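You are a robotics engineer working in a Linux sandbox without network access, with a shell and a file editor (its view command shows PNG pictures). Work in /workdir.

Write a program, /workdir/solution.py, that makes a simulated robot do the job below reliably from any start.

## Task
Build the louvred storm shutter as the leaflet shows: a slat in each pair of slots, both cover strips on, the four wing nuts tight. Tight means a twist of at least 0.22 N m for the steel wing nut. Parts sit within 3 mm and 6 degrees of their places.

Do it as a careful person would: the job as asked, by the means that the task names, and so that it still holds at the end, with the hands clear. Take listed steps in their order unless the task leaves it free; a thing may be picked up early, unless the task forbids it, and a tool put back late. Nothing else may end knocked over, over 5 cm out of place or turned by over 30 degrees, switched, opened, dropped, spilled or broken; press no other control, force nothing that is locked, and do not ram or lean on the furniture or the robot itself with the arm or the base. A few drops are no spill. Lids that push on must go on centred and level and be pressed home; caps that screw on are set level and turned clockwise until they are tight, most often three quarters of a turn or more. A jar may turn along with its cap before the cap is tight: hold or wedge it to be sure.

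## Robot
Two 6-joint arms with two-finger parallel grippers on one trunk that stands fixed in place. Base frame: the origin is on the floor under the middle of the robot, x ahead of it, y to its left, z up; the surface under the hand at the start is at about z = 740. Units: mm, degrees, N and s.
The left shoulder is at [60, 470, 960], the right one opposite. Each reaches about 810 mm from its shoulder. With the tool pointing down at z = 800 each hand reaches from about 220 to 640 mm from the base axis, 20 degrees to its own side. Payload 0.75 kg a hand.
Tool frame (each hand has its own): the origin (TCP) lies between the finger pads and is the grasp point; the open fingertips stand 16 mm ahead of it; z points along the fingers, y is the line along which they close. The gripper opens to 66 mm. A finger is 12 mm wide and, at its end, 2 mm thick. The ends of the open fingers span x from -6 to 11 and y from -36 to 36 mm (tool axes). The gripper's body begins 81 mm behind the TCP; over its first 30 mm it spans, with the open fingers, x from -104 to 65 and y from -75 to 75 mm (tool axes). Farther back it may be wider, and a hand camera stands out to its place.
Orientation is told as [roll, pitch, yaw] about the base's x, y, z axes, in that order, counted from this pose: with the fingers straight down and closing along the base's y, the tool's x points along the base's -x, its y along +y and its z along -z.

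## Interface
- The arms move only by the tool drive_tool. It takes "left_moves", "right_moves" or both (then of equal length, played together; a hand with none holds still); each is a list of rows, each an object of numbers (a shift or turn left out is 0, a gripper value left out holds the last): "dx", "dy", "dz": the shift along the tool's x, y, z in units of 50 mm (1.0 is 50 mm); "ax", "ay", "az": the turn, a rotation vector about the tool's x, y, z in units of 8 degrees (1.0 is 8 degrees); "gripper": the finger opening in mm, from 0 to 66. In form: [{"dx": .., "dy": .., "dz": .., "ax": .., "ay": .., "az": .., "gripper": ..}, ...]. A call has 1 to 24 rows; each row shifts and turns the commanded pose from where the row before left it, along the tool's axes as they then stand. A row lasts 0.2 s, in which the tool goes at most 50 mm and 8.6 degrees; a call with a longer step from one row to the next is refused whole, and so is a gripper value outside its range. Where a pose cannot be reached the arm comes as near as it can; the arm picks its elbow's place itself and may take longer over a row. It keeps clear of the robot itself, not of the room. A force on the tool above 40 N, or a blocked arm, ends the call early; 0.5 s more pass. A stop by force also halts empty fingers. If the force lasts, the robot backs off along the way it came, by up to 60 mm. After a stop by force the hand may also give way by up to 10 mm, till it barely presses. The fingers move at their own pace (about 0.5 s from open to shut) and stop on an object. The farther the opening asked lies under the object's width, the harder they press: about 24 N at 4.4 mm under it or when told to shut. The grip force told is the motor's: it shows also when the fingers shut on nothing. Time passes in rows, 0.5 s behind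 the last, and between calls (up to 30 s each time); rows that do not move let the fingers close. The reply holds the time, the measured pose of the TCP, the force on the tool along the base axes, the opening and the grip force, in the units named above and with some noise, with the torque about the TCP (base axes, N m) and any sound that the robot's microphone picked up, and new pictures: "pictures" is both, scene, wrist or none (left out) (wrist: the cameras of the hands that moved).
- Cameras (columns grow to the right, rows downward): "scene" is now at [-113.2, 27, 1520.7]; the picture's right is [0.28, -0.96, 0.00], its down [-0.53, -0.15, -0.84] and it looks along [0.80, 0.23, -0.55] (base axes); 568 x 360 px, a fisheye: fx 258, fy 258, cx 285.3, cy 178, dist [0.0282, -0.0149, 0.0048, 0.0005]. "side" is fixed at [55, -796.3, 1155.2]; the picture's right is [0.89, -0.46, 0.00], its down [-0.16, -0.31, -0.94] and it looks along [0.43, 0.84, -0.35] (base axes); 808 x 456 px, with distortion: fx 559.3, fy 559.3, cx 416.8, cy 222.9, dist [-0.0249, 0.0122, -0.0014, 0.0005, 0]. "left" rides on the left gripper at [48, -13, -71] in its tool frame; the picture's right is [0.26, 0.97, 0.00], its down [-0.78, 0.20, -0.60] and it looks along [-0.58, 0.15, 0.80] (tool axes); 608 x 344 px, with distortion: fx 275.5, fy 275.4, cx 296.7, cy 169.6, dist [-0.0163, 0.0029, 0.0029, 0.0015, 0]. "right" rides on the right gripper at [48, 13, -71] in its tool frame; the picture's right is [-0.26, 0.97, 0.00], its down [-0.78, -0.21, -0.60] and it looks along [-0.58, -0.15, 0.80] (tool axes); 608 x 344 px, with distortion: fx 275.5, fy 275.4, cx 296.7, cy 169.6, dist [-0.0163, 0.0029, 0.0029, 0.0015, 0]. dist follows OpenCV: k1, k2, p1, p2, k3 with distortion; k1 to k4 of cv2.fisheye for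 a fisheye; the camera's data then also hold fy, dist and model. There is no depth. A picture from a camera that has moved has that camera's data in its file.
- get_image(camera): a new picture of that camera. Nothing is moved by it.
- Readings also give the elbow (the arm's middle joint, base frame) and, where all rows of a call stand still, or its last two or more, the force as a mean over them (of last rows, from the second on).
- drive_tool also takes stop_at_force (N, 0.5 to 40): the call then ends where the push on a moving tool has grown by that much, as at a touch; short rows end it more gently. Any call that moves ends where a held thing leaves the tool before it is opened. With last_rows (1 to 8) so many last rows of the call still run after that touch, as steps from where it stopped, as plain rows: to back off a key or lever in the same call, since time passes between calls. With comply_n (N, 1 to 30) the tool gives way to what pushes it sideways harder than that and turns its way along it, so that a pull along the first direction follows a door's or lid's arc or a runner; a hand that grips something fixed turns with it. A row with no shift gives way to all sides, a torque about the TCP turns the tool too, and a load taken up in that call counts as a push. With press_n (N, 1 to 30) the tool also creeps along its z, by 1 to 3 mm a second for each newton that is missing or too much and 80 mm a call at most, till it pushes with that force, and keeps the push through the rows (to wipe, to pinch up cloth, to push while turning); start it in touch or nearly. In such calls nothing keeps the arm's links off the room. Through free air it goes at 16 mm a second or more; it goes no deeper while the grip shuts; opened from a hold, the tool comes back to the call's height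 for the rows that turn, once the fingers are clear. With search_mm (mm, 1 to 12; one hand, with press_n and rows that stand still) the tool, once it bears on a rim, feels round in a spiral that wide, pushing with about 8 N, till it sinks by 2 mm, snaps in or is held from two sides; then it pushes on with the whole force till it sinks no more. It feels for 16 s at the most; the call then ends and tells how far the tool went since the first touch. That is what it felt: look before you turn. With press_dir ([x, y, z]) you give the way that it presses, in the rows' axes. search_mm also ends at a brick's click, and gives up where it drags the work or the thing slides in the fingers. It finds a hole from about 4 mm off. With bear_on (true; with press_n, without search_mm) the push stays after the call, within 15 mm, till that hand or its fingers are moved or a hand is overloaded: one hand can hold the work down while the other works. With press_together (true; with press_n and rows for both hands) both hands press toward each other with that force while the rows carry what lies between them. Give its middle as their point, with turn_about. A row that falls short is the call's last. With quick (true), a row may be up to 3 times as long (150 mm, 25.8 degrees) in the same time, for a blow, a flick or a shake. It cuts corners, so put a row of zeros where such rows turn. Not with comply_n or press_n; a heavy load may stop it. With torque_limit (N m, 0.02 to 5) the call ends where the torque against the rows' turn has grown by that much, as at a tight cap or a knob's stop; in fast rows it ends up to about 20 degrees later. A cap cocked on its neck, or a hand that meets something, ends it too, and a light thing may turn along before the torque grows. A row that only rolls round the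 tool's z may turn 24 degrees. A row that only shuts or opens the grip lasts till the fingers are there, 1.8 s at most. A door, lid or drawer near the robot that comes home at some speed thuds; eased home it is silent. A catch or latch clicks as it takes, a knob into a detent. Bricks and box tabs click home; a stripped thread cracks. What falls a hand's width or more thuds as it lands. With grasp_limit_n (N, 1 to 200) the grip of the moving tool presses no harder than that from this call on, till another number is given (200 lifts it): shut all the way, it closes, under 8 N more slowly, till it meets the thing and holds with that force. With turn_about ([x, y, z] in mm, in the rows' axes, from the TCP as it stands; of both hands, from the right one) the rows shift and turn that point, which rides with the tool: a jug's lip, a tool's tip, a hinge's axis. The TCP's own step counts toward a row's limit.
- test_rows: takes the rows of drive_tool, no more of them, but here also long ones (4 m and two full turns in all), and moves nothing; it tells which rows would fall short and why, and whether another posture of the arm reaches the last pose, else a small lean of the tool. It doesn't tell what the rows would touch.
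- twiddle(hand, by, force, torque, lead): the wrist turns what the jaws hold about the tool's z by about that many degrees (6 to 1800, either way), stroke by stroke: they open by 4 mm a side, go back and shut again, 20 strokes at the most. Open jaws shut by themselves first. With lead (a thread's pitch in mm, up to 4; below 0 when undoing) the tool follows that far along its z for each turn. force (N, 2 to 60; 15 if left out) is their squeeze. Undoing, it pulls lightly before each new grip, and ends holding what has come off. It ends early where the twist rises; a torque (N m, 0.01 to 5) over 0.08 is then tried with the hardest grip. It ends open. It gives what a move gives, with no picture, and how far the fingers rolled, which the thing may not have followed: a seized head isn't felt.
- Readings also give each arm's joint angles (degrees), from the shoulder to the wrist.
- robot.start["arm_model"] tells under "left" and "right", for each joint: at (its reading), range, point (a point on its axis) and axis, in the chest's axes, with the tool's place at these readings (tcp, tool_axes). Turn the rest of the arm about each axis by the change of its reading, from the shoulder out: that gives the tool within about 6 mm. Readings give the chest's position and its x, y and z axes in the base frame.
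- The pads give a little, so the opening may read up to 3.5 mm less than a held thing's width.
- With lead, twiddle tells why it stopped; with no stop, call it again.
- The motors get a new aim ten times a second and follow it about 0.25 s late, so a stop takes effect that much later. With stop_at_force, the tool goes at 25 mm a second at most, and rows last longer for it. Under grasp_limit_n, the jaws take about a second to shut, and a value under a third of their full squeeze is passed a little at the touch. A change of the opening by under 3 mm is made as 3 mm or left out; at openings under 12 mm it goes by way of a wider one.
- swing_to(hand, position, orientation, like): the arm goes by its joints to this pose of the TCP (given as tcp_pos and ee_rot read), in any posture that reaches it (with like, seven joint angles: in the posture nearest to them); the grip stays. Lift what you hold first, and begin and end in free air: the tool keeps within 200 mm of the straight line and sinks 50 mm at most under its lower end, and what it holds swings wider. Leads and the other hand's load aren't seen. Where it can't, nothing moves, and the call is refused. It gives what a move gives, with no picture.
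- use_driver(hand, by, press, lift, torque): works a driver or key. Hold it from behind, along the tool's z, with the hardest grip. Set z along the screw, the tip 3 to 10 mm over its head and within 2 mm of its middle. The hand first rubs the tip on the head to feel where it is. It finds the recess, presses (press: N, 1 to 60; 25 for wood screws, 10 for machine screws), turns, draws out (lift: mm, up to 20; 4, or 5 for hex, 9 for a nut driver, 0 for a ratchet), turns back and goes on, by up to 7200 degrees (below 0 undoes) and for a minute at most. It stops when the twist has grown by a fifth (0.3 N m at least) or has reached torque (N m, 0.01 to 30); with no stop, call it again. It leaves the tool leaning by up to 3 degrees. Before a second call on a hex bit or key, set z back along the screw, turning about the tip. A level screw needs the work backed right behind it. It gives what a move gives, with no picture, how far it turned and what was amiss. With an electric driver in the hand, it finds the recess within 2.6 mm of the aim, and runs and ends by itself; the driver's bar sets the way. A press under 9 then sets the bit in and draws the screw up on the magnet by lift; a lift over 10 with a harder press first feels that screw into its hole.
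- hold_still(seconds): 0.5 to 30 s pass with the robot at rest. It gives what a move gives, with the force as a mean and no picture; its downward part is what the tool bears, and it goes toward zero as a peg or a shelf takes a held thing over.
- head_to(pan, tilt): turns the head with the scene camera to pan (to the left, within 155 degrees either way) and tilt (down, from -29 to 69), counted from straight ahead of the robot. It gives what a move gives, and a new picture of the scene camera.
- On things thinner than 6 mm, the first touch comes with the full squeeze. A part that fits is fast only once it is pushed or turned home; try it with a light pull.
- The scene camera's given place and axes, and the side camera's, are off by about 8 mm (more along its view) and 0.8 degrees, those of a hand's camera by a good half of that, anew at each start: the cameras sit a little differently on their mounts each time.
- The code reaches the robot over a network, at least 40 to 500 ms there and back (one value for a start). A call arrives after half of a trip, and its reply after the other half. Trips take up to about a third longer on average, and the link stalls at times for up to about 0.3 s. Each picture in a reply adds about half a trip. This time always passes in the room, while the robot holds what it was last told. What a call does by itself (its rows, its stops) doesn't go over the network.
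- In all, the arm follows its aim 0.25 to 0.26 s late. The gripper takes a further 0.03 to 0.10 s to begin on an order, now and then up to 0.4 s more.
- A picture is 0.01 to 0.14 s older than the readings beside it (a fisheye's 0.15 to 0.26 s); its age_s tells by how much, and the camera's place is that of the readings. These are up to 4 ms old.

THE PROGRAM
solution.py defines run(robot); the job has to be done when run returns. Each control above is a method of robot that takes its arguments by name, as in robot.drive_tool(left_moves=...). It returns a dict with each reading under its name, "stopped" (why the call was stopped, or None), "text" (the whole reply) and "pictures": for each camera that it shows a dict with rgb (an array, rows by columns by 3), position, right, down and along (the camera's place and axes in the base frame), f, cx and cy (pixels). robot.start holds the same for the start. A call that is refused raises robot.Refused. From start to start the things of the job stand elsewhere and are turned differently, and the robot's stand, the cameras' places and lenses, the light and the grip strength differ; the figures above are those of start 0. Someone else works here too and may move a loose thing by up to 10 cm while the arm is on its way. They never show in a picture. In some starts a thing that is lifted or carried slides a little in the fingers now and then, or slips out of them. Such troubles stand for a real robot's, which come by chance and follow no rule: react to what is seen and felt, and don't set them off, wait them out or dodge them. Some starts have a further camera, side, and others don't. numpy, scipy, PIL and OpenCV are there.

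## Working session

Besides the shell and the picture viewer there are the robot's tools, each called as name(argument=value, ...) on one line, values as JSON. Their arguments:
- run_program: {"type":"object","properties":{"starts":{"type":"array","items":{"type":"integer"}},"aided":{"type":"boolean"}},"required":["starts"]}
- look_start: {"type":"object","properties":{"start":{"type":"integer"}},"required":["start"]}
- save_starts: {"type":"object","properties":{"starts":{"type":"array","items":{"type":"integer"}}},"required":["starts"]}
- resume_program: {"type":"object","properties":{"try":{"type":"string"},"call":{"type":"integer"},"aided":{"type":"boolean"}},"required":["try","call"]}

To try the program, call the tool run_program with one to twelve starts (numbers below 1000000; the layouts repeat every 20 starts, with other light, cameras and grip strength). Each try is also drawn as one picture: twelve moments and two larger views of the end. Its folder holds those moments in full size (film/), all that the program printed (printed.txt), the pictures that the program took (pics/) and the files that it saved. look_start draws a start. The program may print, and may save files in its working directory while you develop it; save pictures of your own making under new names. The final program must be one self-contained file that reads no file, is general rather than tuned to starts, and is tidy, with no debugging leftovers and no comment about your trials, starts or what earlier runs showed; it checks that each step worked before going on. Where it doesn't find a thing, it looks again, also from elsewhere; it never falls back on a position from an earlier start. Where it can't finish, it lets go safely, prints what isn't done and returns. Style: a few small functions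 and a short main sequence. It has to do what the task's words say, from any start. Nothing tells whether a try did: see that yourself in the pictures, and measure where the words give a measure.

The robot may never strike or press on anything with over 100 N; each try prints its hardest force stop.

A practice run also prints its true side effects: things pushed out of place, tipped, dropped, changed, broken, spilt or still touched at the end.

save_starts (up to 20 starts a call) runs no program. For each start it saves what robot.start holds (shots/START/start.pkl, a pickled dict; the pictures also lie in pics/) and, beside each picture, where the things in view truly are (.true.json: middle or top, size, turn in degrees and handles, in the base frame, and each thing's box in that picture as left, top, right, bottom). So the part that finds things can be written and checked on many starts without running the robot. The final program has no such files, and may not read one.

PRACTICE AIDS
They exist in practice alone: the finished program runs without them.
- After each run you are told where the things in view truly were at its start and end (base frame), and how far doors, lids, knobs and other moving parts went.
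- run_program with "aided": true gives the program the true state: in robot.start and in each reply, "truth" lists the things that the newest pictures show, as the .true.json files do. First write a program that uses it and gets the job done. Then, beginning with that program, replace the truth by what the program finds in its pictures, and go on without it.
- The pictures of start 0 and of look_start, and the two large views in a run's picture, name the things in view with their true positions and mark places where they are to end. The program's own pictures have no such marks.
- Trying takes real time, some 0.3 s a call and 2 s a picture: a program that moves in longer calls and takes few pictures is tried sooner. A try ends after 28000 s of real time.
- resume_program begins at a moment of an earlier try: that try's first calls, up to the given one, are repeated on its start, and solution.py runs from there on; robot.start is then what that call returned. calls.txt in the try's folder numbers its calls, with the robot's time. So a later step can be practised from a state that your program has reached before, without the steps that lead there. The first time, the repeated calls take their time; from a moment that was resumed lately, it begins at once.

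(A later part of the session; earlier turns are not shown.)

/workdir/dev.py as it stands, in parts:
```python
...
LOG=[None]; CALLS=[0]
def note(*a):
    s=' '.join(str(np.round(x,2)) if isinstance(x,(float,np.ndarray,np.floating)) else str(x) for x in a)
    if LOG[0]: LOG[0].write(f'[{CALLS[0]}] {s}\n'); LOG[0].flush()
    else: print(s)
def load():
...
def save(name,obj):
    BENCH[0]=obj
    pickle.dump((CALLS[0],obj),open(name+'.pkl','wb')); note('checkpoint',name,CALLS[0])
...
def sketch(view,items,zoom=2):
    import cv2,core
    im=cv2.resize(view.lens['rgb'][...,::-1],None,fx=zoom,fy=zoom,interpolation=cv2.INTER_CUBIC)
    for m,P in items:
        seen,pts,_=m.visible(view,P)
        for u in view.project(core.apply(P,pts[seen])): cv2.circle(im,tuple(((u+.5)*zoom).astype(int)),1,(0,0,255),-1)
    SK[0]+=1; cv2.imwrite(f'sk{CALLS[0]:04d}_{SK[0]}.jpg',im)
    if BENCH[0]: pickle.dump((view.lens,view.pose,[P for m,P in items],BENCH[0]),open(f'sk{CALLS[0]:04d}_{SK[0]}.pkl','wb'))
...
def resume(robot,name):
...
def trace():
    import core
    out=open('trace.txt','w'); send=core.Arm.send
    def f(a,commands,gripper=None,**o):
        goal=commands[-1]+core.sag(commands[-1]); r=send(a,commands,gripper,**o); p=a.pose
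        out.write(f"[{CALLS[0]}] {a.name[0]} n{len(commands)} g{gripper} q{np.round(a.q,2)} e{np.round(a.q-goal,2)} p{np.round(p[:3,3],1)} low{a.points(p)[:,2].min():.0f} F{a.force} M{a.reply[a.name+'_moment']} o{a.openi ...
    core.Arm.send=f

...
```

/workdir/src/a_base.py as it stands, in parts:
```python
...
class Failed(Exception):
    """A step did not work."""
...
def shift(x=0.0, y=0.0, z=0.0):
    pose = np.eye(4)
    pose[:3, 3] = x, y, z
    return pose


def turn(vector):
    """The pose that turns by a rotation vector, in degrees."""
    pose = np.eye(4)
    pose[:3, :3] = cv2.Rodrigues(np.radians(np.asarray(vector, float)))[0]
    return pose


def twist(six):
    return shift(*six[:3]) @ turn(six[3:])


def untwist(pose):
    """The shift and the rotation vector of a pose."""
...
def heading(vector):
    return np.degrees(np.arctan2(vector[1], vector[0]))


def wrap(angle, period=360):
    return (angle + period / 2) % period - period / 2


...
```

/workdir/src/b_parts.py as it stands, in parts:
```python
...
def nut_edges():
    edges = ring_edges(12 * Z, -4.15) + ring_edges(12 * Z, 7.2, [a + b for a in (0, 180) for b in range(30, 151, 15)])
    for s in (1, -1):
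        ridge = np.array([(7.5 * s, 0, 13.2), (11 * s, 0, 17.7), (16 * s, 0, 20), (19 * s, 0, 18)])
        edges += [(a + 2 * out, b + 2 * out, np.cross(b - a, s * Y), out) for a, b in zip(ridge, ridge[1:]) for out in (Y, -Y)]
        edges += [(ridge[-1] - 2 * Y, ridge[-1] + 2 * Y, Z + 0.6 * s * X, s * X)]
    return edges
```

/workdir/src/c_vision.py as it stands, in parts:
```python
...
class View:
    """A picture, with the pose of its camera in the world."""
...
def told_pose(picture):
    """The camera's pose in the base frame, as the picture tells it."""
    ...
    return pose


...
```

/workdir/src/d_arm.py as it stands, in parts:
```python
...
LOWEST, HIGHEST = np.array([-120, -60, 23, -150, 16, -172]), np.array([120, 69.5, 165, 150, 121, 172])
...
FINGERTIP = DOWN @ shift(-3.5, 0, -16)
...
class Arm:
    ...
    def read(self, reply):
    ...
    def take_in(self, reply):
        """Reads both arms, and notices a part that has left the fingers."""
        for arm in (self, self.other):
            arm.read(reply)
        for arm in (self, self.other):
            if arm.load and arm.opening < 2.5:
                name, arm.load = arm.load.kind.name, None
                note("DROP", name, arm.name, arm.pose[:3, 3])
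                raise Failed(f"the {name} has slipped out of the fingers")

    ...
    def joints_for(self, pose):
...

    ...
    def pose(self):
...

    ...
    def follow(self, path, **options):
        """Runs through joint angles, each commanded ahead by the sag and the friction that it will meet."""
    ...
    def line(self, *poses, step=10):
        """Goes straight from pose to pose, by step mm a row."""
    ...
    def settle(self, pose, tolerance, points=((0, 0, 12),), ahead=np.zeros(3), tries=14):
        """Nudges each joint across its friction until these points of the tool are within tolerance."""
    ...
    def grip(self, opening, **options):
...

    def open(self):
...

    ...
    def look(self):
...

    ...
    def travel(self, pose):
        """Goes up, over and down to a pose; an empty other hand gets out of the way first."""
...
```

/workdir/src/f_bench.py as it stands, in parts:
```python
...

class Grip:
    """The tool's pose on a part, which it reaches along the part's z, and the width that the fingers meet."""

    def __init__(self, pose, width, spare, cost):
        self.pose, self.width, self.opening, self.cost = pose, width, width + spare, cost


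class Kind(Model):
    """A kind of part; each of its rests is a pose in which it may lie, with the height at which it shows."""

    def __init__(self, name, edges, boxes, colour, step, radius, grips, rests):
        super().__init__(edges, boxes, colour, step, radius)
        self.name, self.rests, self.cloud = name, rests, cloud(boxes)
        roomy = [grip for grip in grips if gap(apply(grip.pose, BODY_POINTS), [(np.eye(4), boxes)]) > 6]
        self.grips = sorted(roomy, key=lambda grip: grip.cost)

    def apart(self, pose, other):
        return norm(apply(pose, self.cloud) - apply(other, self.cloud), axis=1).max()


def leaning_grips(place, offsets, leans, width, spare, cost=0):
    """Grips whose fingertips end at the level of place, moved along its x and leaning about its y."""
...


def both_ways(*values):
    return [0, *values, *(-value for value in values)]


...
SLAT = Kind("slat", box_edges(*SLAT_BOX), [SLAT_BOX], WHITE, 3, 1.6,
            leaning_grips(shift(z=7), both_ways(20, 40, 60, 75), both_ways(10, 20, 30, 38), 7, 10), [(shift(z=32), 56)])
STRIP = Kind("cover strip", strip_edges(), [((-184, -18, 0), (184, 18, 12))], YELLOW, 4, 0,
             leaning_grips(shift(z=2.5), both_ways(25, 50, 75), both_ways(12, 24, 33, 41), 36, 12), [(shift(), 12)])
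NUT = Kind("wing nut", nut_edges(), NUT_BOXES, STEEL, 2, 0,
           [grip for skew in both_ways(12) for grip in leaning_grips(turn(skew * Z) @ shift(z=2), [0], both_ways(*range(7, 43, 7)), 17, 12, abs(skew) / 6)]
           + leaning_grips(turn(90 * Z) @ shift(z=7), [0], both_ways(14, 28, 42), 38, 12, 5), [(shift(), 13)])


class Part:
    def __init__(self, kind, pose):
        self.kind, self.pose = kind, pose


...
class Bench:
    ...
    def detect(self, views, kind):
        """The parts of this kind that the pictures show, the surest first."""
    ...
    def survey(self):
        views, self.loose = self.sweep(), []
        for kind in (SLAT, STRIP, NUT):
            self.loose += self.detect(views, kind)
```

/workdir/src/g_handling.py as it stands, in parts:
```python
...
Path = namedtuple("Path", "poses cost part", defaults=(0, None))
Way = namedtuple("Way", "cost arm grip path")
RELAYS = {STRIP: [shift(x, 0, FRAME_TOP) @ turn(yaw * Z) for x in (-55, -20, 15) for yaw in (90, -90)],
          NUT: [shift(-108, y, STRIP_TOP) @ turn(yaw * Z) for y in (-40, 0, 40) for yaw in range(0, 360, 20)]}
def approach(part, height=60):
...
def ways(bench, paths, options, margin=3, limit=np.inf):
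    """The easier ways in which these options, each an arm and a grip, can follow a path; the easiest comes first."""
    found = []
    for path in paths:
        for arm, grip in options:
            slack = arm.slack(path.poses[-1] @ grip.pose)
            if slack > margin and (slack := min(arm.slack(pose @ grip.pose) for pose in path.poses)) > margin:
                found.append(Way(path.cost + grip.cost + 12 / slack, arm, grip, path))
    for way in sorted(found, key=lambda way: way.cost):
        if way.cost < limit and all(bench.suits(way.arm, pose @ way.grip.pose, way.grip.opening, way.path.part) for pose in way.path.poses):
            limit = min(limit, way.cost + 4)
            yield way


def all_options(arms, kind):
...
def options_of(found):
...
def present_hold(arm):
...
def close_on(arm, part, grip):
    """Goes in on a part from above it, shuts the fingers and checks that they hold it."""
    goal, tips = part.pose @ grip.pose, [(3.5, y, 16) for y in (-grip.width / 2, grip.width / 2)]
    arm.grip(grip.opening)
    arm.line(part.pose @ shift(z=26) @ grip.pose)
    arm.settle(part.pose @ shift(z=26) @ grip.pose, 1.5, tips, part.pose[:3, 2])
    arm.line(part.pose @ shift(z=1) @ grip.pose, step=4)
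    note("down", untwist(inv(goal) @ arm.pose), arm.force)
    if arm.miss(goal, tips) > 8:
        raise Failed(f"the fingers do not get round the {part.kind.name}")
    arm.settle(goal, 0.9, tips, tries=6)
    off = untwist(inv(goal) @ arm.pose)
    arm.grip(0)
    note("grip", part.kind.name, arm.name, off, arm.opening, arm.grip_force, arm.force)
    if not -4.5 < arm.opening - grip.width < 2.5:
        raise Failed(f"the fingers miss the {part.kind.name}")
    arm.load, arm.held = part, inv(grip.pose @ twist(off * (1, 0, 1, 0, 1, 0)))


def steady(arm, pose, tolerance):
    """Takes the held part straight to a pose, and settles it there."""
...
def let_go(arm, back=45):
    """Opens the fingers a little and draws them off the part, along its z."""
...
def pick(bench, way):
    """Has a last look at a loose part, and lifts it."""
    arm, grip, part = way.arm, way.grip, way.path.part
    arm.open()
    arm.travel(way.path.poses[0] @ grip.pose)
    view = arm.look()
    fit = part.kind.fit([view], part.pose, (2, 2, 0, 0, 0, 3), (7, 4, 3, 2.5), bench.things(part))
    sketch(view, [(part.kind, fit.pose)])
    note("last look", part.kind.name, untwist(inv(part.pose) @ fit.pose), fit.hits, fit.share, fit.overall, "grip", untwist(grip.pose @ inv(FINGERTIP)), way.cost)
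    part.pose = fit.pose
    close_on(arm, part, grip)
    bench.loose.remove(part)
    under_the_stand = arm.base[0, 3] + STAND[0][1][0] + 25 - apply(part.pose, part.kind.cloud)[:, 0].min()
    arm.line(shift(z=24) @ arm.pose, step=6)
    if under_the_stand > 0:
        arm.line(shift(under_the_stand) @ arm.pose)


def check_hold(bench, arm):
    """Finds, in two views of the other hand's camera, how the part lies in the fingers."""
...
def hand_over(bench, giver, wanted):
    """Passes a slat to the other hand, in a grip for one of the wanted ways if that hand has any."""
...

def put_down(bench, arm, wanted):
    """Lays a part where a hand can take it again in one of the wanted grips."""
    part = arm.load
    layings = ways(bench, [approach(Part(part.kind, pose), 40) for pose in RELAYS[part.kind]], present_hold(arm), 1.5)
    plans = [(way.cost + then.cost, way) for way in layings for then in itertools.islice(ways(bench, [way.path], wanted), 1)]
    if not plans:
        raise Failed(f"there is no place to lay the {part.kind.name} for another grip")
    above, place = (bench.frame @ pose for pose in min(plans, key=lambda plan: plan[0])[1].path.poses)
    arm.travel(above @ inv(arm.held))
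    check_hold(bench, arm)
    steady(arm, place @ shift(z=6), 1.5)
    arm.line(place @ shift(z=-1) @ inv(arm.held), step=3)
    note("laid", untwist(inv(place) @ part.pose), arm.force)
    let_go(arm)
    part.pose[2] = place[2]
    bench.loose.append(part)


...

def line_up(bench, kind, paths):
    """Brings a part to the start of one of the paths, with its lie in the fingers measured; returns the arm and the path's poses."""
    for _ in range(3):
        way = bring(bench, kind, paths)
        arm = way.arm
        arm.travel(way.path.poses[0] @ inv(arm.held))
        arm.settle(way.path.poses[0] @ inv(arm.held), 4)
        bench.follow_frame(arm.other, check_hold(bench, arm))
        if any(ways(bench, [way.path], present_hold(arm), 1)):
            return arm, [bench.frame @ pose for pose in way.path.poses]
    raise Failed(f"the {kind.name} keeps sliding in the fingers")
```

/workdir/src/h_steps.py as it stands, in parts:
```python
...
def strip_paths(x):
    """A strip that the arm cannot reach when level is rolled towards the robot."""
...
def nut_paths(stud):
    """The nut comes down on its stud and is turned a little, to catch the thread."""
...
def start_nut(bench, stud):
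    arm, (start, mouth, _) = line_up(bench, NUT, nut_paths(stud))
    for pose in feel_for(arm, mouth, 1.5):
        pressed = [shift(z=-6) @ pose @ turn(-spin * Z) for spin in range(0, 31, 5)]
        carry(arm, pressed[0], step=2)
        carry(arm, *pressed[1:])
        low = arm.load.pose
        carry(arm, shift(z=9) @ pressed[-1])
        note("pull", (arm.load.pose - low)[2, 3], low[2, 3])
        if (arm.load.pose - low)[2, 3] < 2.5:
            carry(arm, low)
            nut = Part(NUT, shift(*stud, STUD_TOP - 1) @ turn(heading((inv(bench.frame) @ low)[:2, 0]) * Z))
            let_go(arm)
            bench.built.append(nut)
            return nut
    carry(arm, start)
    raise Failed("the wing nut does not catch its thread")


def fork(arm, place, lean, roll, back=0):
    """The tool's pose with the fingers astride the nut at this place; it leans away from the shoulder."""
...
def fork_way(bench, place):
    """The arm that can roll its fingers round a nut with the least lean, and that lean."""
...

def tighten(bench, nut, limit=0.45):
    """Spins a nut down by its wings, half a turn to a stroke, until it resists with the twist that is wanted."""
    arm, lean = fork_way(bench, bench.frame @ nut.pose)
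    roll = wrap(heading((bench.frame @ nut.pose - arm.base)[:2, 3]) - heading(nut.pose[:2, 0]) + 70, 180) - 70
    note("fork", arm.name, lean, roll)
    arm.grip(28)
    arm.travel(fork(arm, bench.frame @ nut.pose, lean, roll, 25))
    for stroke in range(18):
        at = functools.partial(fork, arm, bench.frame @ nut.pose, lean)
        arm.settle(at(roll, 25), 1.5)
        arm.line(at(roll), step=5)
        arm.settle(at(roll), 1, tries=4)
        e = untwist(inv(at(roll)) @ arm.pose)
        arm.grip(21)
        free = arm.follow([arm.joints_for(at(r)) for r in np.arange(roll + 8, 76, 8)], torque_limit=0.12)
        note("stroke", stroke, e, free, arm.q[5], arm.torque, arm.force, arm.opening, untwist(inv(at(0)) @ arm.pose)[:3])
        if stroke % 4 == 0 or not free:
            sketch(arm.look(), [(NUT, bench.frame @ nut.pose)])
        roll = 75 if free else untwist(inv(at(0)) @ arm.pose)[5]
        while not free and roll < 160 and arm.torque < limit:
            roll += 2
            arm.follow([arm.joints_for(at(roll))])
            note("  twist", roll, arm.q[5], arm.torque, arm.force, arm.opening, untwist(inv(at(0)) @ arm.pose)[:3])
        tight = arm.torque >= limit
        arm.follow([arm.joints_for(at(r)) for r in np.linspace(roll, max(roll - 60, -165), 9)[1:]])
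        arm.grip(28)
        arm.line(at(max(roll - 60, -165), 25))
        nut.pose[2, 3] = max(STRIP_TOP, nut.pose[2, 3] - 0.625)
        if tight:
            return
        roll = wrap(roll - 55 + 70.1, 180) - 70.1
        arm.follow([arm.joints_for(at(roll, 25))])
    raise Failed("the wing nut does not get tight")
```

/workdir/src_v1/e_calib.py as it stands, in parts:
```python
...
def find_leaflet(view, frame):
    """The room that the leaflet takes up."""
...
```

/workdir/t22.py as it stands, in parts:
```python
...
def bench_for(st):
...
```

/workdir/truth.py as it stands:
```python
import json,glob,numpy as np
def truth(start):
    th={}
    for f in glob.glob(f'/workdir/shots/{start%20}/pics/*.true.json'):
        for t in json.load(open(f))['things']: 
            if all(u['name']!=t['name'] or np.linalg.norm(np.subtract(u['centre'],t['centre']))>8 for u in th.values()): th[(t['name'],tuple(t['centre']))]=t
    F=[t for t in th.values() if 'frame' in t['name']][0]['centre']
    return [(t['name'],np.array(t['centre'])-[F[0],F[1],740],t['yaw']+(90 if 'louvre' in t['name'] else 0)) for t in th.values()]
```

View /workdir/v/a.png

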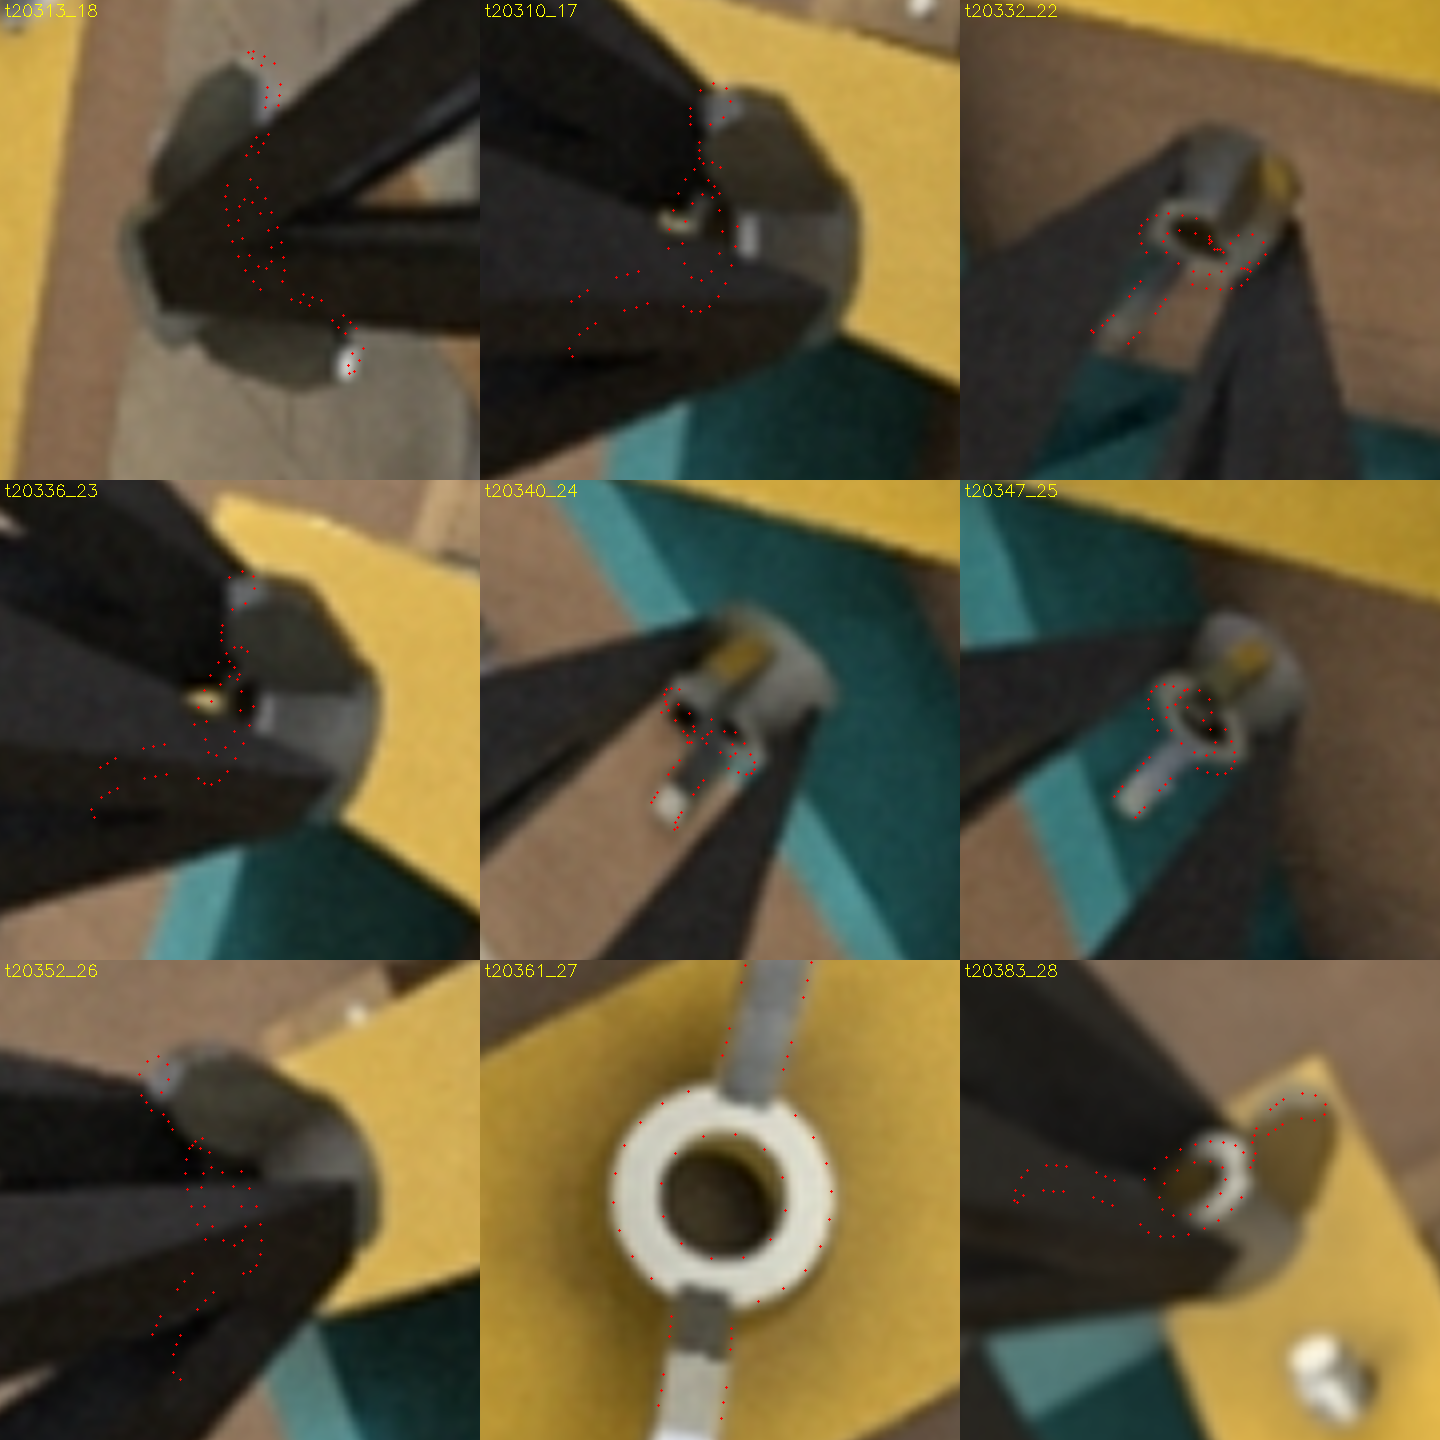

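```bash
cd /workdir && cp -r src src_v2 && python - <<'EOF'
import re
def sub(f,a,b,n=1):
    s=open(f).read(); assert s.count(a)>=1,(f,a); open(f,'w').write(s.replace(a,b) if n==0 else s.replace(a,b,n))
f='src/f_bench.py'
s=open(f).read()
i=s.index('NUT = Kind('); j=s.index('class Part:')
s=s[:i]+'''NUT = Kind("wing nut", nut_edges(), NUT_BOXES, STEEL, 2, 0,
           [Grip(turn(wing * Z) @ shift(10, 0, 10) @ turn(lean * Y) @ shift(5) @ turn(flip * Z) @ FINGERTIP, 3.5, 11, lean / 12)
            for wing in (0, 180) for lean in range(0, 50, 7) for flip in (0, 180)], [(shift(), 13)])
COUNTS = {SLAT: 8, STRIP: 2, NUT: 4}


'''+s[j:]
s=s.replace('''        for kind in (SLAT, STRIP, NUT):
            self.loose += self.detect(views, kind)''','''        for kind, count in COUNTS.items():
            self.loose += self.detect(views, kind)[:count - sum(part.kind is kind for part in self.built)]''')
open(f,'w').write(s)
sub('src/d_arm.py','arm.opening < 2.5:','arm.opening < 1:')
f='src/g_handling.py'
sub(f,'''            slack = arm.slack(path.poses[-1] @ grip.pose)
            if slack > margin and (slack := min(arm.slack(pose @ grip.pose) for pose in path.poses)) > margin:
                found.append(Way(path.cost + grip.cost + 12 / slack, arm, grip, path))
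''','''            if arm.slack(path.poses[-1] @ grip.pose) > margin:
                postures = np.array([arm.joints_for(pose @ grip.pose) for pose in path.poses])
                slack = min((postures - LOWEST).min(), (HIGHEST - postures).min())
                if slack > margin and np.ptp(postures, axis=0).max() < 90:
                    found.append(Way(path.cost + grip.cost + 12 / slack, arm, grip, path))
''')
sub(f,'if not -4.5 < arm.opening - grip.width < 2.5:','if not max(1, grip.width - 4.5) <= arm.opening < grip.width + 2.5:')
sub(f,'''    part.pose = fit.pose
    close_on''','''    if fit.overall < 0.35:
        raise Failed(f"the {part.kind.name} is no longer where it was")
    part.pose = fit.pose
    close_on''')
s=open(f).read()
i=s.index('def put_down'); j=s.index('def line_up')
s=s[:i]+'''def relays(bench, kind, wanted):
    """The paths to places from which a part can be taken in a grip for one of the wanted ways."""
    paths = [approach(Part(kind, pose), 40) for pose in RELAYS.get(kind, [])]
    return [Path(path.poses, way.cost) for path in paths for way in itertools.islice(ways(bench, [path], options_of(wanted)), 1)]


def put_down(bench, arm, paths):
    """Lays the held part at the end of one of the paths."""
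    part, way = arm.load, next(ways(bench, paths, present_hold(arm), 1.5), None)
    if way is None:
        raise Failed(f"there is no place to lay the {part.kind.name} for another grip")
    above, place = (bench.frame @ pose for pose in way.path.poses)
    arm.travel(above @ inv(arm.held))
    check_hold(bench, arm)
    steady(arm, place @ shift(z=6), 1.5)
    arm.line(place @ shift(z=-1) @ inv(arm.held), step=3)
    note("laid", untwist(inv(place) @ part.pose), arm.force)
    let_go(arm)
    part.pose[2] = place[2]
    bench.loose.append(part)


def pickings(bench, kind, wanted):
    """Ways to take a loose part: in a grip for a wanted way, else in one that leads to a relay, else in any."""
    sources = [approach(part) for part in bench.loose if part.kind is kind]
    yield from ways(bench, sources, options_of(wanted))
    paths = relays(bench, kind, wanted)
    yield from ways(bench, sources, options_of(way for arm in bench.arms for way in ways(bench, paths, all_options([arm], kind))))
    yield from ways(bench, sources, all_options(bench.arms, kind))
    raise Failed(f"no {kind.name} is within reach")


def bring(bench, kind, paths):
    """Gets a part into a hand that can take it along one of the paths; returns that way."""
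    good = list(ways(bench, paths, all_options(bench.arms, kind)))
    if not good:
        raise Failed(f"no hand reaches the place of the {kind.name}")
    for _ in range(6):
        arm = next((arm for arm in bench.arms if arm.load), None)
        if arm is None:
            pick(bench, next(pickings(bench, kind, good)))
        elif way := next(ways(bench, paths, present_hold(arm), 1.5, good[0].cost + 6), None):
            return way
        elif kind is SLAT:
            hand_over(bench, arm, good)
        else:
            put_down(bench, arm, relays(bench, kind, good))
    raise Failed(f"no grip on the {kind.name} suits its place")


'''+s[j:]
open(f,'w').write(s)
f='src/h_steps.py'
s=open(f).read()
s=s.replace('if (arm.load.pose - low)[2, 3] < 2.5:','if (arm.load.pose - low)[2, 3] < 2.5 and low[2, 3] < STUD_TOP + 2:')
i=s.index('def tighten')
s=s[:i]+'''def tighten(bench, nut, limit=0.45):
    """Spins a nut down by its wings, half a turn to a stroke, until it resists with the twist that is wanted."""
    arm, lean = fork_way(bench, bench.frame @ nut.pose)
    roll = wrap(heading((bench.frame @ nut.pose - arm.base)[:2, 3]) - heading(nut.pose[:2, 0]) + 70, 180) - 70
    note("fork", arm.name, lean, roll)
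    arm.grip(24)
    arm.travel(fork(arm, bench.frame @ nut.pose, lean, roll, 25))
    for stroke in range(18):
        at = functools.partial(fork, arm, bench.frame @ nut.pose, lean)
        arm.settle(at(roll, 25), 1.5)
        arm.line(at(roll), step=5)
        arm.settle(at(roll), 1.5, tries=4)
        e = untwist(inv(at(roll)) @ arm.pose)
        free = arm.follow([arm.joints_for(at(r)) for r in np.arange(roll + 8, 76, 8)], torque_limit=0.12)
        note("stroke", stroke, e, free, arm.q[5], arm.torque, arm.force, arm.opening, untwist(inv(at(0)) @ arm.pose)[:3])
        if stroke % 4 == 0 or not free:
            sketch(arm.look(), [(NUT, bench.frame @ nut.pose)])
        roll = 75 if free else untwist(inv(at(0)) @ arm.pose)[5]
        while not free and roll < 160 and arm.torque < limit:
            roll += 2
            arm.follow([arm.joints_for(at(roll))])
            note("  twist", roll, arm.q[5], arm.torque, arm.force, arm.opening, arm.grip_force, untwist(inv(at(0)) @ arm.pose)[:3])
        tight = arm.torque >= limit
        neutral = max(roll - 52, -165)
        arm.line(at(neutral), at(neutral, 25))
        nut.pose[2, 3] = max(STRIP_TOP, nut.pose[2, 3] - 0.625)
        if tight:
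            return
        roll = wrap(neutral + 70.1, 180) - 70.1
        arm.follow([arm.joints_for(at(roll, 25))])
    raise Failed("the wing nut does not get tight")
'''
open(f,'w').write(s)
EOF
cat > t29.py <<'EOF'
# offline: whole plan with the true leaflet
from t22 import *
def true_leaflet(st,F):
    t=[t for f in glob.glob(f'shots/{st}/pics/*.true.json') for t in json.load(open(f))['things'] if 'leaflet' in t['name']]
    return t[0] if t else None
def bench2(st):
    b,F=bench_for(st); t=true_leaflet(st,F)
    if t:
        yaw=wrap(t.get('yaw',t.get('turn',0)),180)
        if abs(yaw)>45: yaw=wrap(yaw+90,180)
        P=shift(t['centre'][0]-F[0],t['centre'][1]-F[1])@turn(yaw*Z)@shift(-95)
        for a in b.arms: a.leaflet=(P,LEAFLET_BOXES)
    return b,F,t
def plan2(b,kind,paths):
    good=list(ways(b,paths,all_options(b.arms,kind)))
    if not good: return 'NONE',None
    try: w=next(pickings(b,kind,good))
    except Failed: return 'NOPICK',None
    hold=[(w.arm,w.grip)]
    d=next(ways(b,paths,hold,1.5,good[0].cost+6),None)
    if d: return f'{w.arm.name[0]}{w.cost:.0f}={d.cost:.0f}',w.path.part
    r=next(ways(b,relays(b,kind,good),hold,1.5),None)
    return f'{w.arm.name[0]}{w.cost:.0f}>'+('NORELAY' if r is None else f'{r.cost:.0f}>{good[0].arm.name[0]}{good[0].cost:.0f}'),w.path.part
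if __name__=='__main__':
  for st in map(int,sys.argv[1:]):
    b,F,t=bench2(st); out=[]; t0=time.time()
    b.loose=[p for p in b.loose if p.kind is not SLAT]
    b.built=[Part(SLAT,shift(0, s, 23.3) @ turn(45 * X)) for s in SLOTS]
    for x in (108,-108):
        s,p=plan2(b,STRIP,strip_paths(x)); out.append(s)
        if p: b.loose.remove(p)
        b.built.append(Part(STRIP,shift(x, 0, FRAME_TOP) @ turn(90 * Z)))
    out.append('|')
    for stud in STUDS:
        s,p=plan2(b,NUT,nut_paths(stud))
        try: a,lean=fork_way(b,shift(*stud,STUD_TOP)); s+=f'({a.name[0]}{lean})'
        except Failed: s+='(nofork)'
        out.append(s)
        if p: b.loose.remove(p)
    print(st,F[:2],t is not None,' '.join(out),f'{time.time()-t0:.0f}s',flush=True)
EOF
export OMP_NUM_THREADS=1 OPENBLAS_NUM_THREADS=1
grep -ho '{[^{]*leaflet[^}]*}' shots/0/pics/*.true.json | head -1; python -c "
import json,glob
for f in glob.glob('/workdir/shots/0/pics/*.true.json'):
    for t in json.load(open(f))['things']:
        if 'nut' not in t['name'] and 'slat' not in t['name']: print(t)
" | head -5
(python t29.py 0 1 2 3 4 5 6 7 8 9 > o1.txt 2>&1 &  python t29.py 10 11 12 13 14 15 16 17 18 19 > o2.txt 2>&1; wait); cat o1.txt o2.txt
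```

```text
{'name': 'yellow cover strip', 'centre': [480.0, -153.0, 746.0], 'size': [368.0, 36.0, 12.0], 'yaw': -4.0, 'tilt': 0, 'foot_top_z': [740.0, 752.0], 'box': [353, 276, 578, 337]}
{'name': 'yellow cover strip', 'centre': [485.0, -220.0, 746.0], 'size': [368.0, 36.0, 12.0], 'yaw': 0.0, 'tilt': 0, 'foot_top_z': [740.0, 752.0], 'box': [376, 288, 606, 367]}
{'name': 'teal shutter frame', 'centre': [490.0, 100.0, 772.0], 'size': [368.0, 252.0, 64.0], 'yaw': -90.0, 'tilt': 0, 'foot_top_z': [740.0, 804.0], 'box': [311, 193, 519, 299]}
{'name': 'yellow cover strip', 'centre': [480.0, -153.0, 746.0], 'size': [368.0, 36.0, 12.0], 'yaw': -4.0, 'tilt': 0, 'foot_top_z': [740.0, 752.0], 'box': [362, 239, 384, 321]}
{'name': 'yellow cover strip', 'centre': [485.0, -220.0, 746.0], 'size': [368.0, 36.0, 12.0], 'yaw': 0.0, 'tilt': 0, 'foot_top_z': [740.0, 752.0], 'box': [379, 238, 406, 324]}
0 [490.0, 100.0] False r4>8>l5 r3=4 | r1>2>l1(l0) r3=5(r30) r1>2>l0(l0) r1=1(l0) 28s
1 [440.0, 100.0] False r3>6>l2 r2=3 | r0>1>l0(l0) r2=5(r19) r1>1>l0(l0) NOPICK(l0) 39s
2 [540.0, -50.0] False r8=25 r0=1 | r0>4>l4(l33) r2=3(r18) r2=4(l0) r0=0(r0) 18s
3 [440.0, 50.0] False r1>5>l4 r0=1 | r0>1>l1(l0) r1=4(r10) r3=4(l0) r1=0(r0) 33s
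4 [390.0, 50.0] False r5=6 r0=1 | r0>1>l0(l0) r0=1(r0) r3=4(l0) NOPICK(l0) 43s
5 [440.0, -50.0] False r2=4 r0=0 | r4=5(l10) r1=1(r0) r1=3(l0) r1=0(r0) 18s
6 [490.0, -100.0] False r4=6 r2=1 | r4=5(l30) r0=1(r0) r1=1(l0) NOPICK(r0) 21s
7 [440.0, -100.0] False r1=2 r0=0 | r4=4(l19) r1=1(r0) r1=1(l0) r1=0(r0) 16s
8 [440.0, -50.0] False r3=4 r1=0 | r4=5(l10) r0=1(r0) r1=2(l0) r2=1(r0) 15s
9 [490.0, 100.0] False r4>8>l5 r3=4 | r1>2>l1(l0) r3=5(r30) r1>2>l0(l0) r0=1(l0) 28s
10 [490.0, 50.0] False r3>9>l7 r1=3 | r0>2>l2(l6) r2=3(r21) r1>1>l0(l0) NOPICK(r0) 32s
11 [490.0, -50.0] False r7=8 r2=1 | r0>3>l3(l21) r1=2(r6) r1=2(l0) NOPICK(r0) 18s
12 [440.0, 0.0] False r5=6 r0=1 | r0>1>l1(l2) r1=1(r2) r2=2(l0) NOPICK(r0) 35s
13 [440.0, -50.0] False r2=4 r0=0 | l1=4(l10) r1=1(r0) r2=2(l0) NOPICK(r0) 25s
14 [490.0, 50.0] False r2>9>l7 r1=3 | r0>2>l2(l6) r2=3(r21) r0>1>l0(l0) NOPICK(r0) 41s
15 [390.0, -50.0] False r1=2 r0=0 | r3=4(l0) r0=0(r0) r1=1(l0) NOPICK(r0) 30s
16 [390.0, -50.0] False r1=2 r0=0 | r4=4(l0) r1=0(r0) r1=1(l0) NOPICK(r0) 28s
17 [390.0, 100.0] False r1>3>l1 r1=3 | r0>1>l0(l0) r1=2(r9) r1>1>l0(l0) r2=2(l0) 36s
18 [390.0, -50.0] False r1=2 r1=0 | r3=4(l0) r1=1(r0) NOPICK(l0) NOPICK(r0) 35s
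19 [540.0, 50.0] False r3>10>l21 r4=3 | r0>5>l3(l18) r3=4(r33) r1>3>l0(l0) r1=0(r0) 28s
```

```bash
cd /workdir && export OMP_NUM_THREADS=1 OPENBLAS_NUM_THREADS=1 && cat > t30.py <<'EOF'
from t22 import *
dev.LOG[0]=open('/dev/null','w')
def bench2(st):
    b,F=bench_for(st); s=pickle.load(open(f'shots/{st}/start.pkl','rb')); p=s['pictures']['scene']; v=View(p,told_pose(p))
    L=find_leaflet(v,shift(F[0],F[1],740))
    for a in b.arms: a.leaflet=L
    return b,F,L
if __name__=='__main__':
  for st in map(int,sys.argv[1:]):
    b,F,L=bench2(st); out=[]
    b.loose=[p for p in b.loose if p.kind is NUT]
    for p in b.loose:
        w=next(ways(b,[approach(p)],all_options(b.arms,NUT)),None)
        sl=max(min(a.slack(P@g.pose) for P in approach(p).poses) for a,g in all_options(b.arms,NUT))
        out.append(f"({p.pose[0,3]+F[0]:.0f},{p.pose[1,3]+F[1]:.0f},{heading(p.pose[:2,0]):.0f}) "+(f'{w.arm.name[0]}{w.cost:.0f}' if w else f'NOPICK slack {sl:.0f}'))
    print(st,F[:2],L is not BEHIND_THE_FRAME,untwist(L[0])[[0,1,5]].round(),' '.join(out),flush=True)
EOF
python t30.py $(seq 0 19)
```

```text
0 [490.0, 100.0] False [185.   0.   0.] (555,-291,-10) r1 (505,-411,129) r0 (320,-339,15) r1 (314,-274,142) r1
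1 [440.0, 100.0] True [232.  52.   1.] (452,-303,-101) r0 (283,-219,73) r1 (592,-311,-173) r1 (239,-243,99) NOPICK slack 38
2 [540.0, -50.0] True [232.  76.  -6.] (621,-447,29) r1 (483,-260,-178) r0 (508,-580,113) r0 (553,-462,-67) r0
3 [440.0, 50.0] True [200. -84. -10.] (309,-433,30) r1 (425,-369,56) r0 (560,-363,-101) r0 (333,-371,129) r1
4 [390.0, 50.0] True [228.  36.   5.] (509,-443,-49) r0 (475,-368,113) r0 (227,-375,-100) NOPICK slack 37 (223,-282,-170) r1
5 [440.0, -50.0] True [220.  32.  -4.] (471,-546,-161) r0 (643,-537,0) r1 (384,-468,32) r1 (297,-440,-106) r1
6 [490.0, -100.0] False [185.   0.   0.] (505,-615,-119) r0 (596,-594,-130) r1 (314,-195,-140) r0 (750,-461,-81) NOPICK slack -12
7 [440.0, -100.0] True [256. -88.  -1.] (330,-555,-17) r1 (397,-574,180) r1 (502,-557,144) r0 (615,-552,-14) r1
8 [440.0, -50.0] True [224. 172. -10.] (415,-293,-159) r0 (298,-540,62) r1 (288,-463,111) r2 (410,-544,46) r1
9 [490.0, 100.0] True [232.  12.  -7.] (592,-378,121) r1 (432,-272,7) r0 (508,-280,-124) r0 (397,-322,39) r1
10 [490.0, 50.0] True [248.  64.   3.] (658,-382,-87) NOPICK slack -4 (476,-382,65) r0 (356,-448,-49) r1 (433,-456,-126) r1
11 [490.0, -50.0] False [185.   0.   0.] (468,-578,-152) r0 (523,-504,73) r0 (389,-436,31) r1
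12 [440.0, 0.0] True [228. -16.  -9.] (450,-413,-172) r0 (364,-489,137) r1 (703,-303,25) r3 (365,-400,57) r1
13 [440.0, -50.0] True [208. -40.   3.] (591,-473,139) r1 (244,-96,-76) l1 (251,-398,-26) r2 (599,-163,-113) NOPICK slack 18
14 [490.0, 50.0] True [240. 132.   6.] (432,-363,169) r0 (424,-439,64) r1 (528,-320,-169) r0 (765,-312,-132) NOPICK slack -4
15 [390.0, -50.0] True [244.  48.   5.] (284,-484,-103) r2 (609,-464,148) r1 (461,-567,-16) r0 (561,-174,-94) r1
16 [390.0, -50.0] True [244.  68.  -4.] (631,-451,168) r1 (370,-457,-32) r1 (251,-312,-105) NOPICK slack 41 (260,-472,-155) r1
17 [390.0, 100.0] True [208.  48.   4.] (614,-229,-19) r2 (579,-411,155) r0 (596,-296,-27) r1 (271,-379,12) r1
18 [390.0, -50.0] True [184.  64.  15.] (381,-342,112) r1 (648,-335,103) NOPICK slack -12 (296,-445,162) r1 (637,-254,-164) r2
19 [540.0, 50.0] False [185.   0.   0.] (598,-372,-88) r1 (363,-446,107) r1 (515,-369,144) r0 (651,-446,-28) r1
```

```bash
cd /workdir && export OMP_NUM_THREADS=1 OPENBLAS_NUM_THREADS=1 && python - <<'EOF'
f='src/f_bench.py'
s=open(f).read()
s=s.replace('''for flip in (0, 180)], [(shift(), 13)])''','''for flip in (0, 180)]
           + leaning_grips(turn(90 * Z) @ shift(z=7), [0], both_ways(14, 28, 42), 38, 12, 12), [(shift(), 13)])''')
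open(f,'w').write(s)
s=open('t29.py').read()
i=s.index('def true_leaflet'); j=s.index('def plan2')
s=s[:i]+'from t30 import bench2\n'+s[j:]
open('t29.py','w').write(s)
EOF
(python t29.py 1 4 6 10 > o1.txt 2>&1 &  python t29.py 13 14 16 18 > o2.txt 2>&1; wait); cat o1.txt o2.txt
cat > solution.py <<'EOF'
import sys,pickle,traceback; sys.path.insert(0,'/workdir')
import dev; from dev import note,sketch
c=dev.load(); from core import *
def attempt(b,name,f,*a):
    for k in range(3):
        try: r=f(b,*a); dev.save(name,b); return r
        except Failed as e:
            note('FAILED',name,e); print('failed',name,e)
            if not any(x.load for x in b.arms) or k==2: raise
def run(robot):
    try:
        robot,b,d=dev.resume(robot,'strip1'); dev.trace()
        for i,s in enumerate(STUDS[1:2]):
            nut=attempt(b,f'nut{i}',start_nut,s)
            attempt(b,f'tight{i}',tighten,nut,0.45)
    except Exception: note(traceback.format_exc()); print('EXCEPTION')
EOF
```

```text
1 [440.0, 100.0] True r3>6>l2 r2=3 | r0>1>l0(l0) r2=5(r19) r1>1>l0(l0) r13>16>r0(l0) 52s
4 [390.0, 50.0] True r5=6 r0=1 | r0>1>l0(l0) r0=1(r0) r3=4(l0) r15>15>r0(l0) 41s
6 [490.0, -100.0] True r4=6 r2=1 | r4=5(l30) r0=1(r0) r1=1(l0) r19>17>r0(r0) 18s
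10 [490.0, 50.0] True r3>9>l7 r1=3 | r0>2>l2(l6) r2=3(r21) r1>1>l0(l0) r15>15>r0(r0) 45s
13 [440.0, -50.0] True r2=4 r0=0 | l1=4(l10) r1=1(r0) r2=2(l0) NOPICK(r0) 30s
14 [490.0, 50.0] True r2>9>l7 r1=3 | r0>2>l2(l6) r2=3(r21) r0>1>l0(l0) NOPICK(r0) 39s
16 [390.0, -50.0] True r1=2 r0=0 | r4=4(l0) r1=0(r0) r1=1(l0) r14>13>r0(r0) 29s
18 [390.0, -50.0] True r1=2 r1=0 | r3=4(l4) r1=1(r0) r2=2(l0) r15>15>r0(r0) 29s
```

```bash
cd /workdir && export OMP_NUM_THREADS=1 OPENBLAS_NUM_THREADS=1 && python - <<'EOF'
f='src/f_bench.py'
s=open(f).read()
i=s.index('class Grip:'); j=s.index('class Kind')
s=s[:i]+'''class Grip:
    """The tool's pose on a part, which it reaches along the part's z, and the width that the fingers meet.
    Where the shutting fingers turn the part, hold is the pose that results."""

    def __init__(self, pose, width, spare, cost, hold=None):
        self.pose, self.width, self.opening, self.cost = pose, width, width + spare, cost
        self.hold = pose if hold is None else hold


'''+s[j:]
i=s.index('NUT = Kind('); j=s.index('COUNTS =')
s=s[:i]+'''NUT = Kind("wing nut", nut_edges(), NUT_BOXES, STEEL, 2, 0,
           wing_grips() + leaning_grips(turn(90 * Z) @ shift(z=7), [0], both_ways(14, 28, 42), 38, 12, 14), [(shift(), 13)])
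'''+s[j:]
s=s.replace('''def both_ways(''','''def wing_grips():
    """Grips on the faces of one wing. The skewed ones serve only to fetch a nut from an awkward place."""
    grips = []
    for wing, lean, flip in itertools.product((0, 180), range(0, 50, 7), (0, 180)):
        place, tool = turn(wing * Z) @ shift(15), shift(-5, 0, 10) @ turn(lean * Y) @ shift(5) @ turn(flip * Z) @ FINGERTIP
        grips += [Grip(place @ turn(skew * Z) @ tool, 3.5, 11 + abs(skew) / 8, lean / 12 + (skew and 10 + abs(skew) / 10), place @ tool)
                  for skew in both_ways(16, 32)]
    return grips


def both_ways(''')
open(f,'w').write(s)
f='src/g_handling.py'
s=open(f).read()
s=s.replace('inv(grip.pose @ twist(off','inv(grip.hold @ twist(off')
open(f,'w').write(s)
s=open('t29.py').read()
s=s.replace("hold=[(w.arm,w.grip)]","hold=[(w.arm,Grip(w.grip.hold,w.grip.width,10,0))]")
open('t29.py','w').write(s)
EOF
(python t29.py 1 4 6 10 > o1.txt 2>&1 &  python t29.py 13 14 16 18 > o2.txt 2>&1; wait); cat o1.txt o2.txt
```

```text
1 [440.0, 100.0] True r3>4>l2 r2=2 | r0>1>l0(l0) r2=3(r19) r1>1>l0(l0) r15=0(l0) 61s
4 [390.0, 50.0] True r5=2 r0=1 | r0>1>l0(l0) r0=1(r0) r3=2(l0) r17=0(l0) 43s
6 [490.0, -100.0] True r4=3 r2=0 | r4=1(l30) r0=1(r0) r1=1(l0) r21=0(r0) 20s
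10 [490.0, 50.0] True r3>7>l7 r1=2 | r0>2>l2(l6) r2=1(r21) r1>1>l0(l0) r15=0(r0) 40s
13 [440.0, -50.0] True r2=2 r0=0 | l1=3(l10) r1=1(r0) r2=1(l0) NOPICK(r0) 37s
14 [490.0, 50.0] True r2>7>l7 r1=2 | r0>2>l2(l6) r2=1(r21) r0>1>l0(l0) r19=0(r0) 44s
16 [390.0, -50.0] True r1=1 r0=0 | r4=2(l0) r1=0(r0) r1=1(l0) r15=0(r0) 31s
18 [390.0, -50.0] True r1=1 r1=0 | r3=2(l4) r1=0(r0) r2=0(l0) r16=0(r0) 31s
```

resume_program(try="022_start18", call=281)

```text
start 18: the program ran to its end; ended at 737 s after 138 calls; force stops 0; side effects: none; picture: runs/023_start18/film.png
truly, at the start (base frame, mm): white louvre slat middle [329.0, 371.0, 772.0], turned -95.0 degrees; white louvre slat middle [327.0, 344.0, 772.0], turned -95.0 degrees; white louvre slat middle [325.0, 317.0, 772.0], turned -95.0 degrees; white louvre slat middle [322.0, 290.0, 772.0], turned -95.0 degrees; white louvre slat middle [320.0, 263.0, 772.0], turned -95.0 degrees; white louvre slat middle [318.0, 237.0, 772.0], turned -95.0 degrees; white louvre slat middle [316.0, 210.0, 772.0], turned -95.0 degrees; white louvre slat middle [313.0, 183.0, 772.0], turned -95.0 degrees; yellow cover strip middle [366.0, -285.0, 746.0], turned 0.0 degrees; yellow cover strip middle [409.0, -518.0, 746.0], turned 0.0 degrees; steel wing nut middle [381.0, -342.0, 750.0], turned 112.0 degrees; steel wing nut middle [648.0, -335.0, 750.0], turned 103.0 degrees; steel wing nut middle [296.0, -445.0, 750.0], turned 162.0 degrees; steel wing nut middle [637.0, -254.0, 750.0], turned -164.0 degrees; teal shutter frame middle [390.0, -50.0, 772.0], turned -90.0 degrees; wooden slat holder middle [321.0, 277.0, 751.0], turned -95.0 degrees
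truly, at the end (base frame, mm): white louvre slat middle [329.0, 371.0, 772.0], turned -95.0 degrees; white louvre slat middle [327.0, 344.0, 772.0], turned -95.0 degrees; white louvre slat middle [325.0, 317.0, 772.0], turned -95.0 degrees; white louvre slat middle [322.0, 290.0, 772.0], turned -95.0 degrees; white louvre slat middle [320.0, 263.0, 772.0], turned -95.0 degrees; white louvre slat middle [318.0, 237.0, 772.0], turned -95.0 degrees; white louvre slat middle [316.0, 210.0, 772.0], turned -95.0 degrees; white louvre slat middle [313.0, 183.0, 772.0], turned -95.0 degrees; yellow cover strip middle [281.0, -51.0, 790.0], turned 90.0 degrees; yellow cover strip middle [498.0, -51.0, 790.0], turned -90.0 degrees; steel wing nut middle [497.0, -171.0, 806.0], turned -21.0 degrees; steel wing nut middle [648.0, -335.0, 750.0], turned 103.0 degrees; steel wing nut middle [296.0, -445.0, 750.0], turned 162.0 degrees; steel wing nut middle [637.0, -254.0, 750.0], turned -164.0 degrees; teal shutter frame middle [390.0, -50.0, 772.0], turned -90.0 degrees; leaflet middle [684.0, 32.0, 873.0], turned -76.0 degrees
failed tight0 the right arm is stopped: stopped in row 4 (right hand): the held thing left the tool; the commanded pose is now the measured one
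EXCEPTION
```

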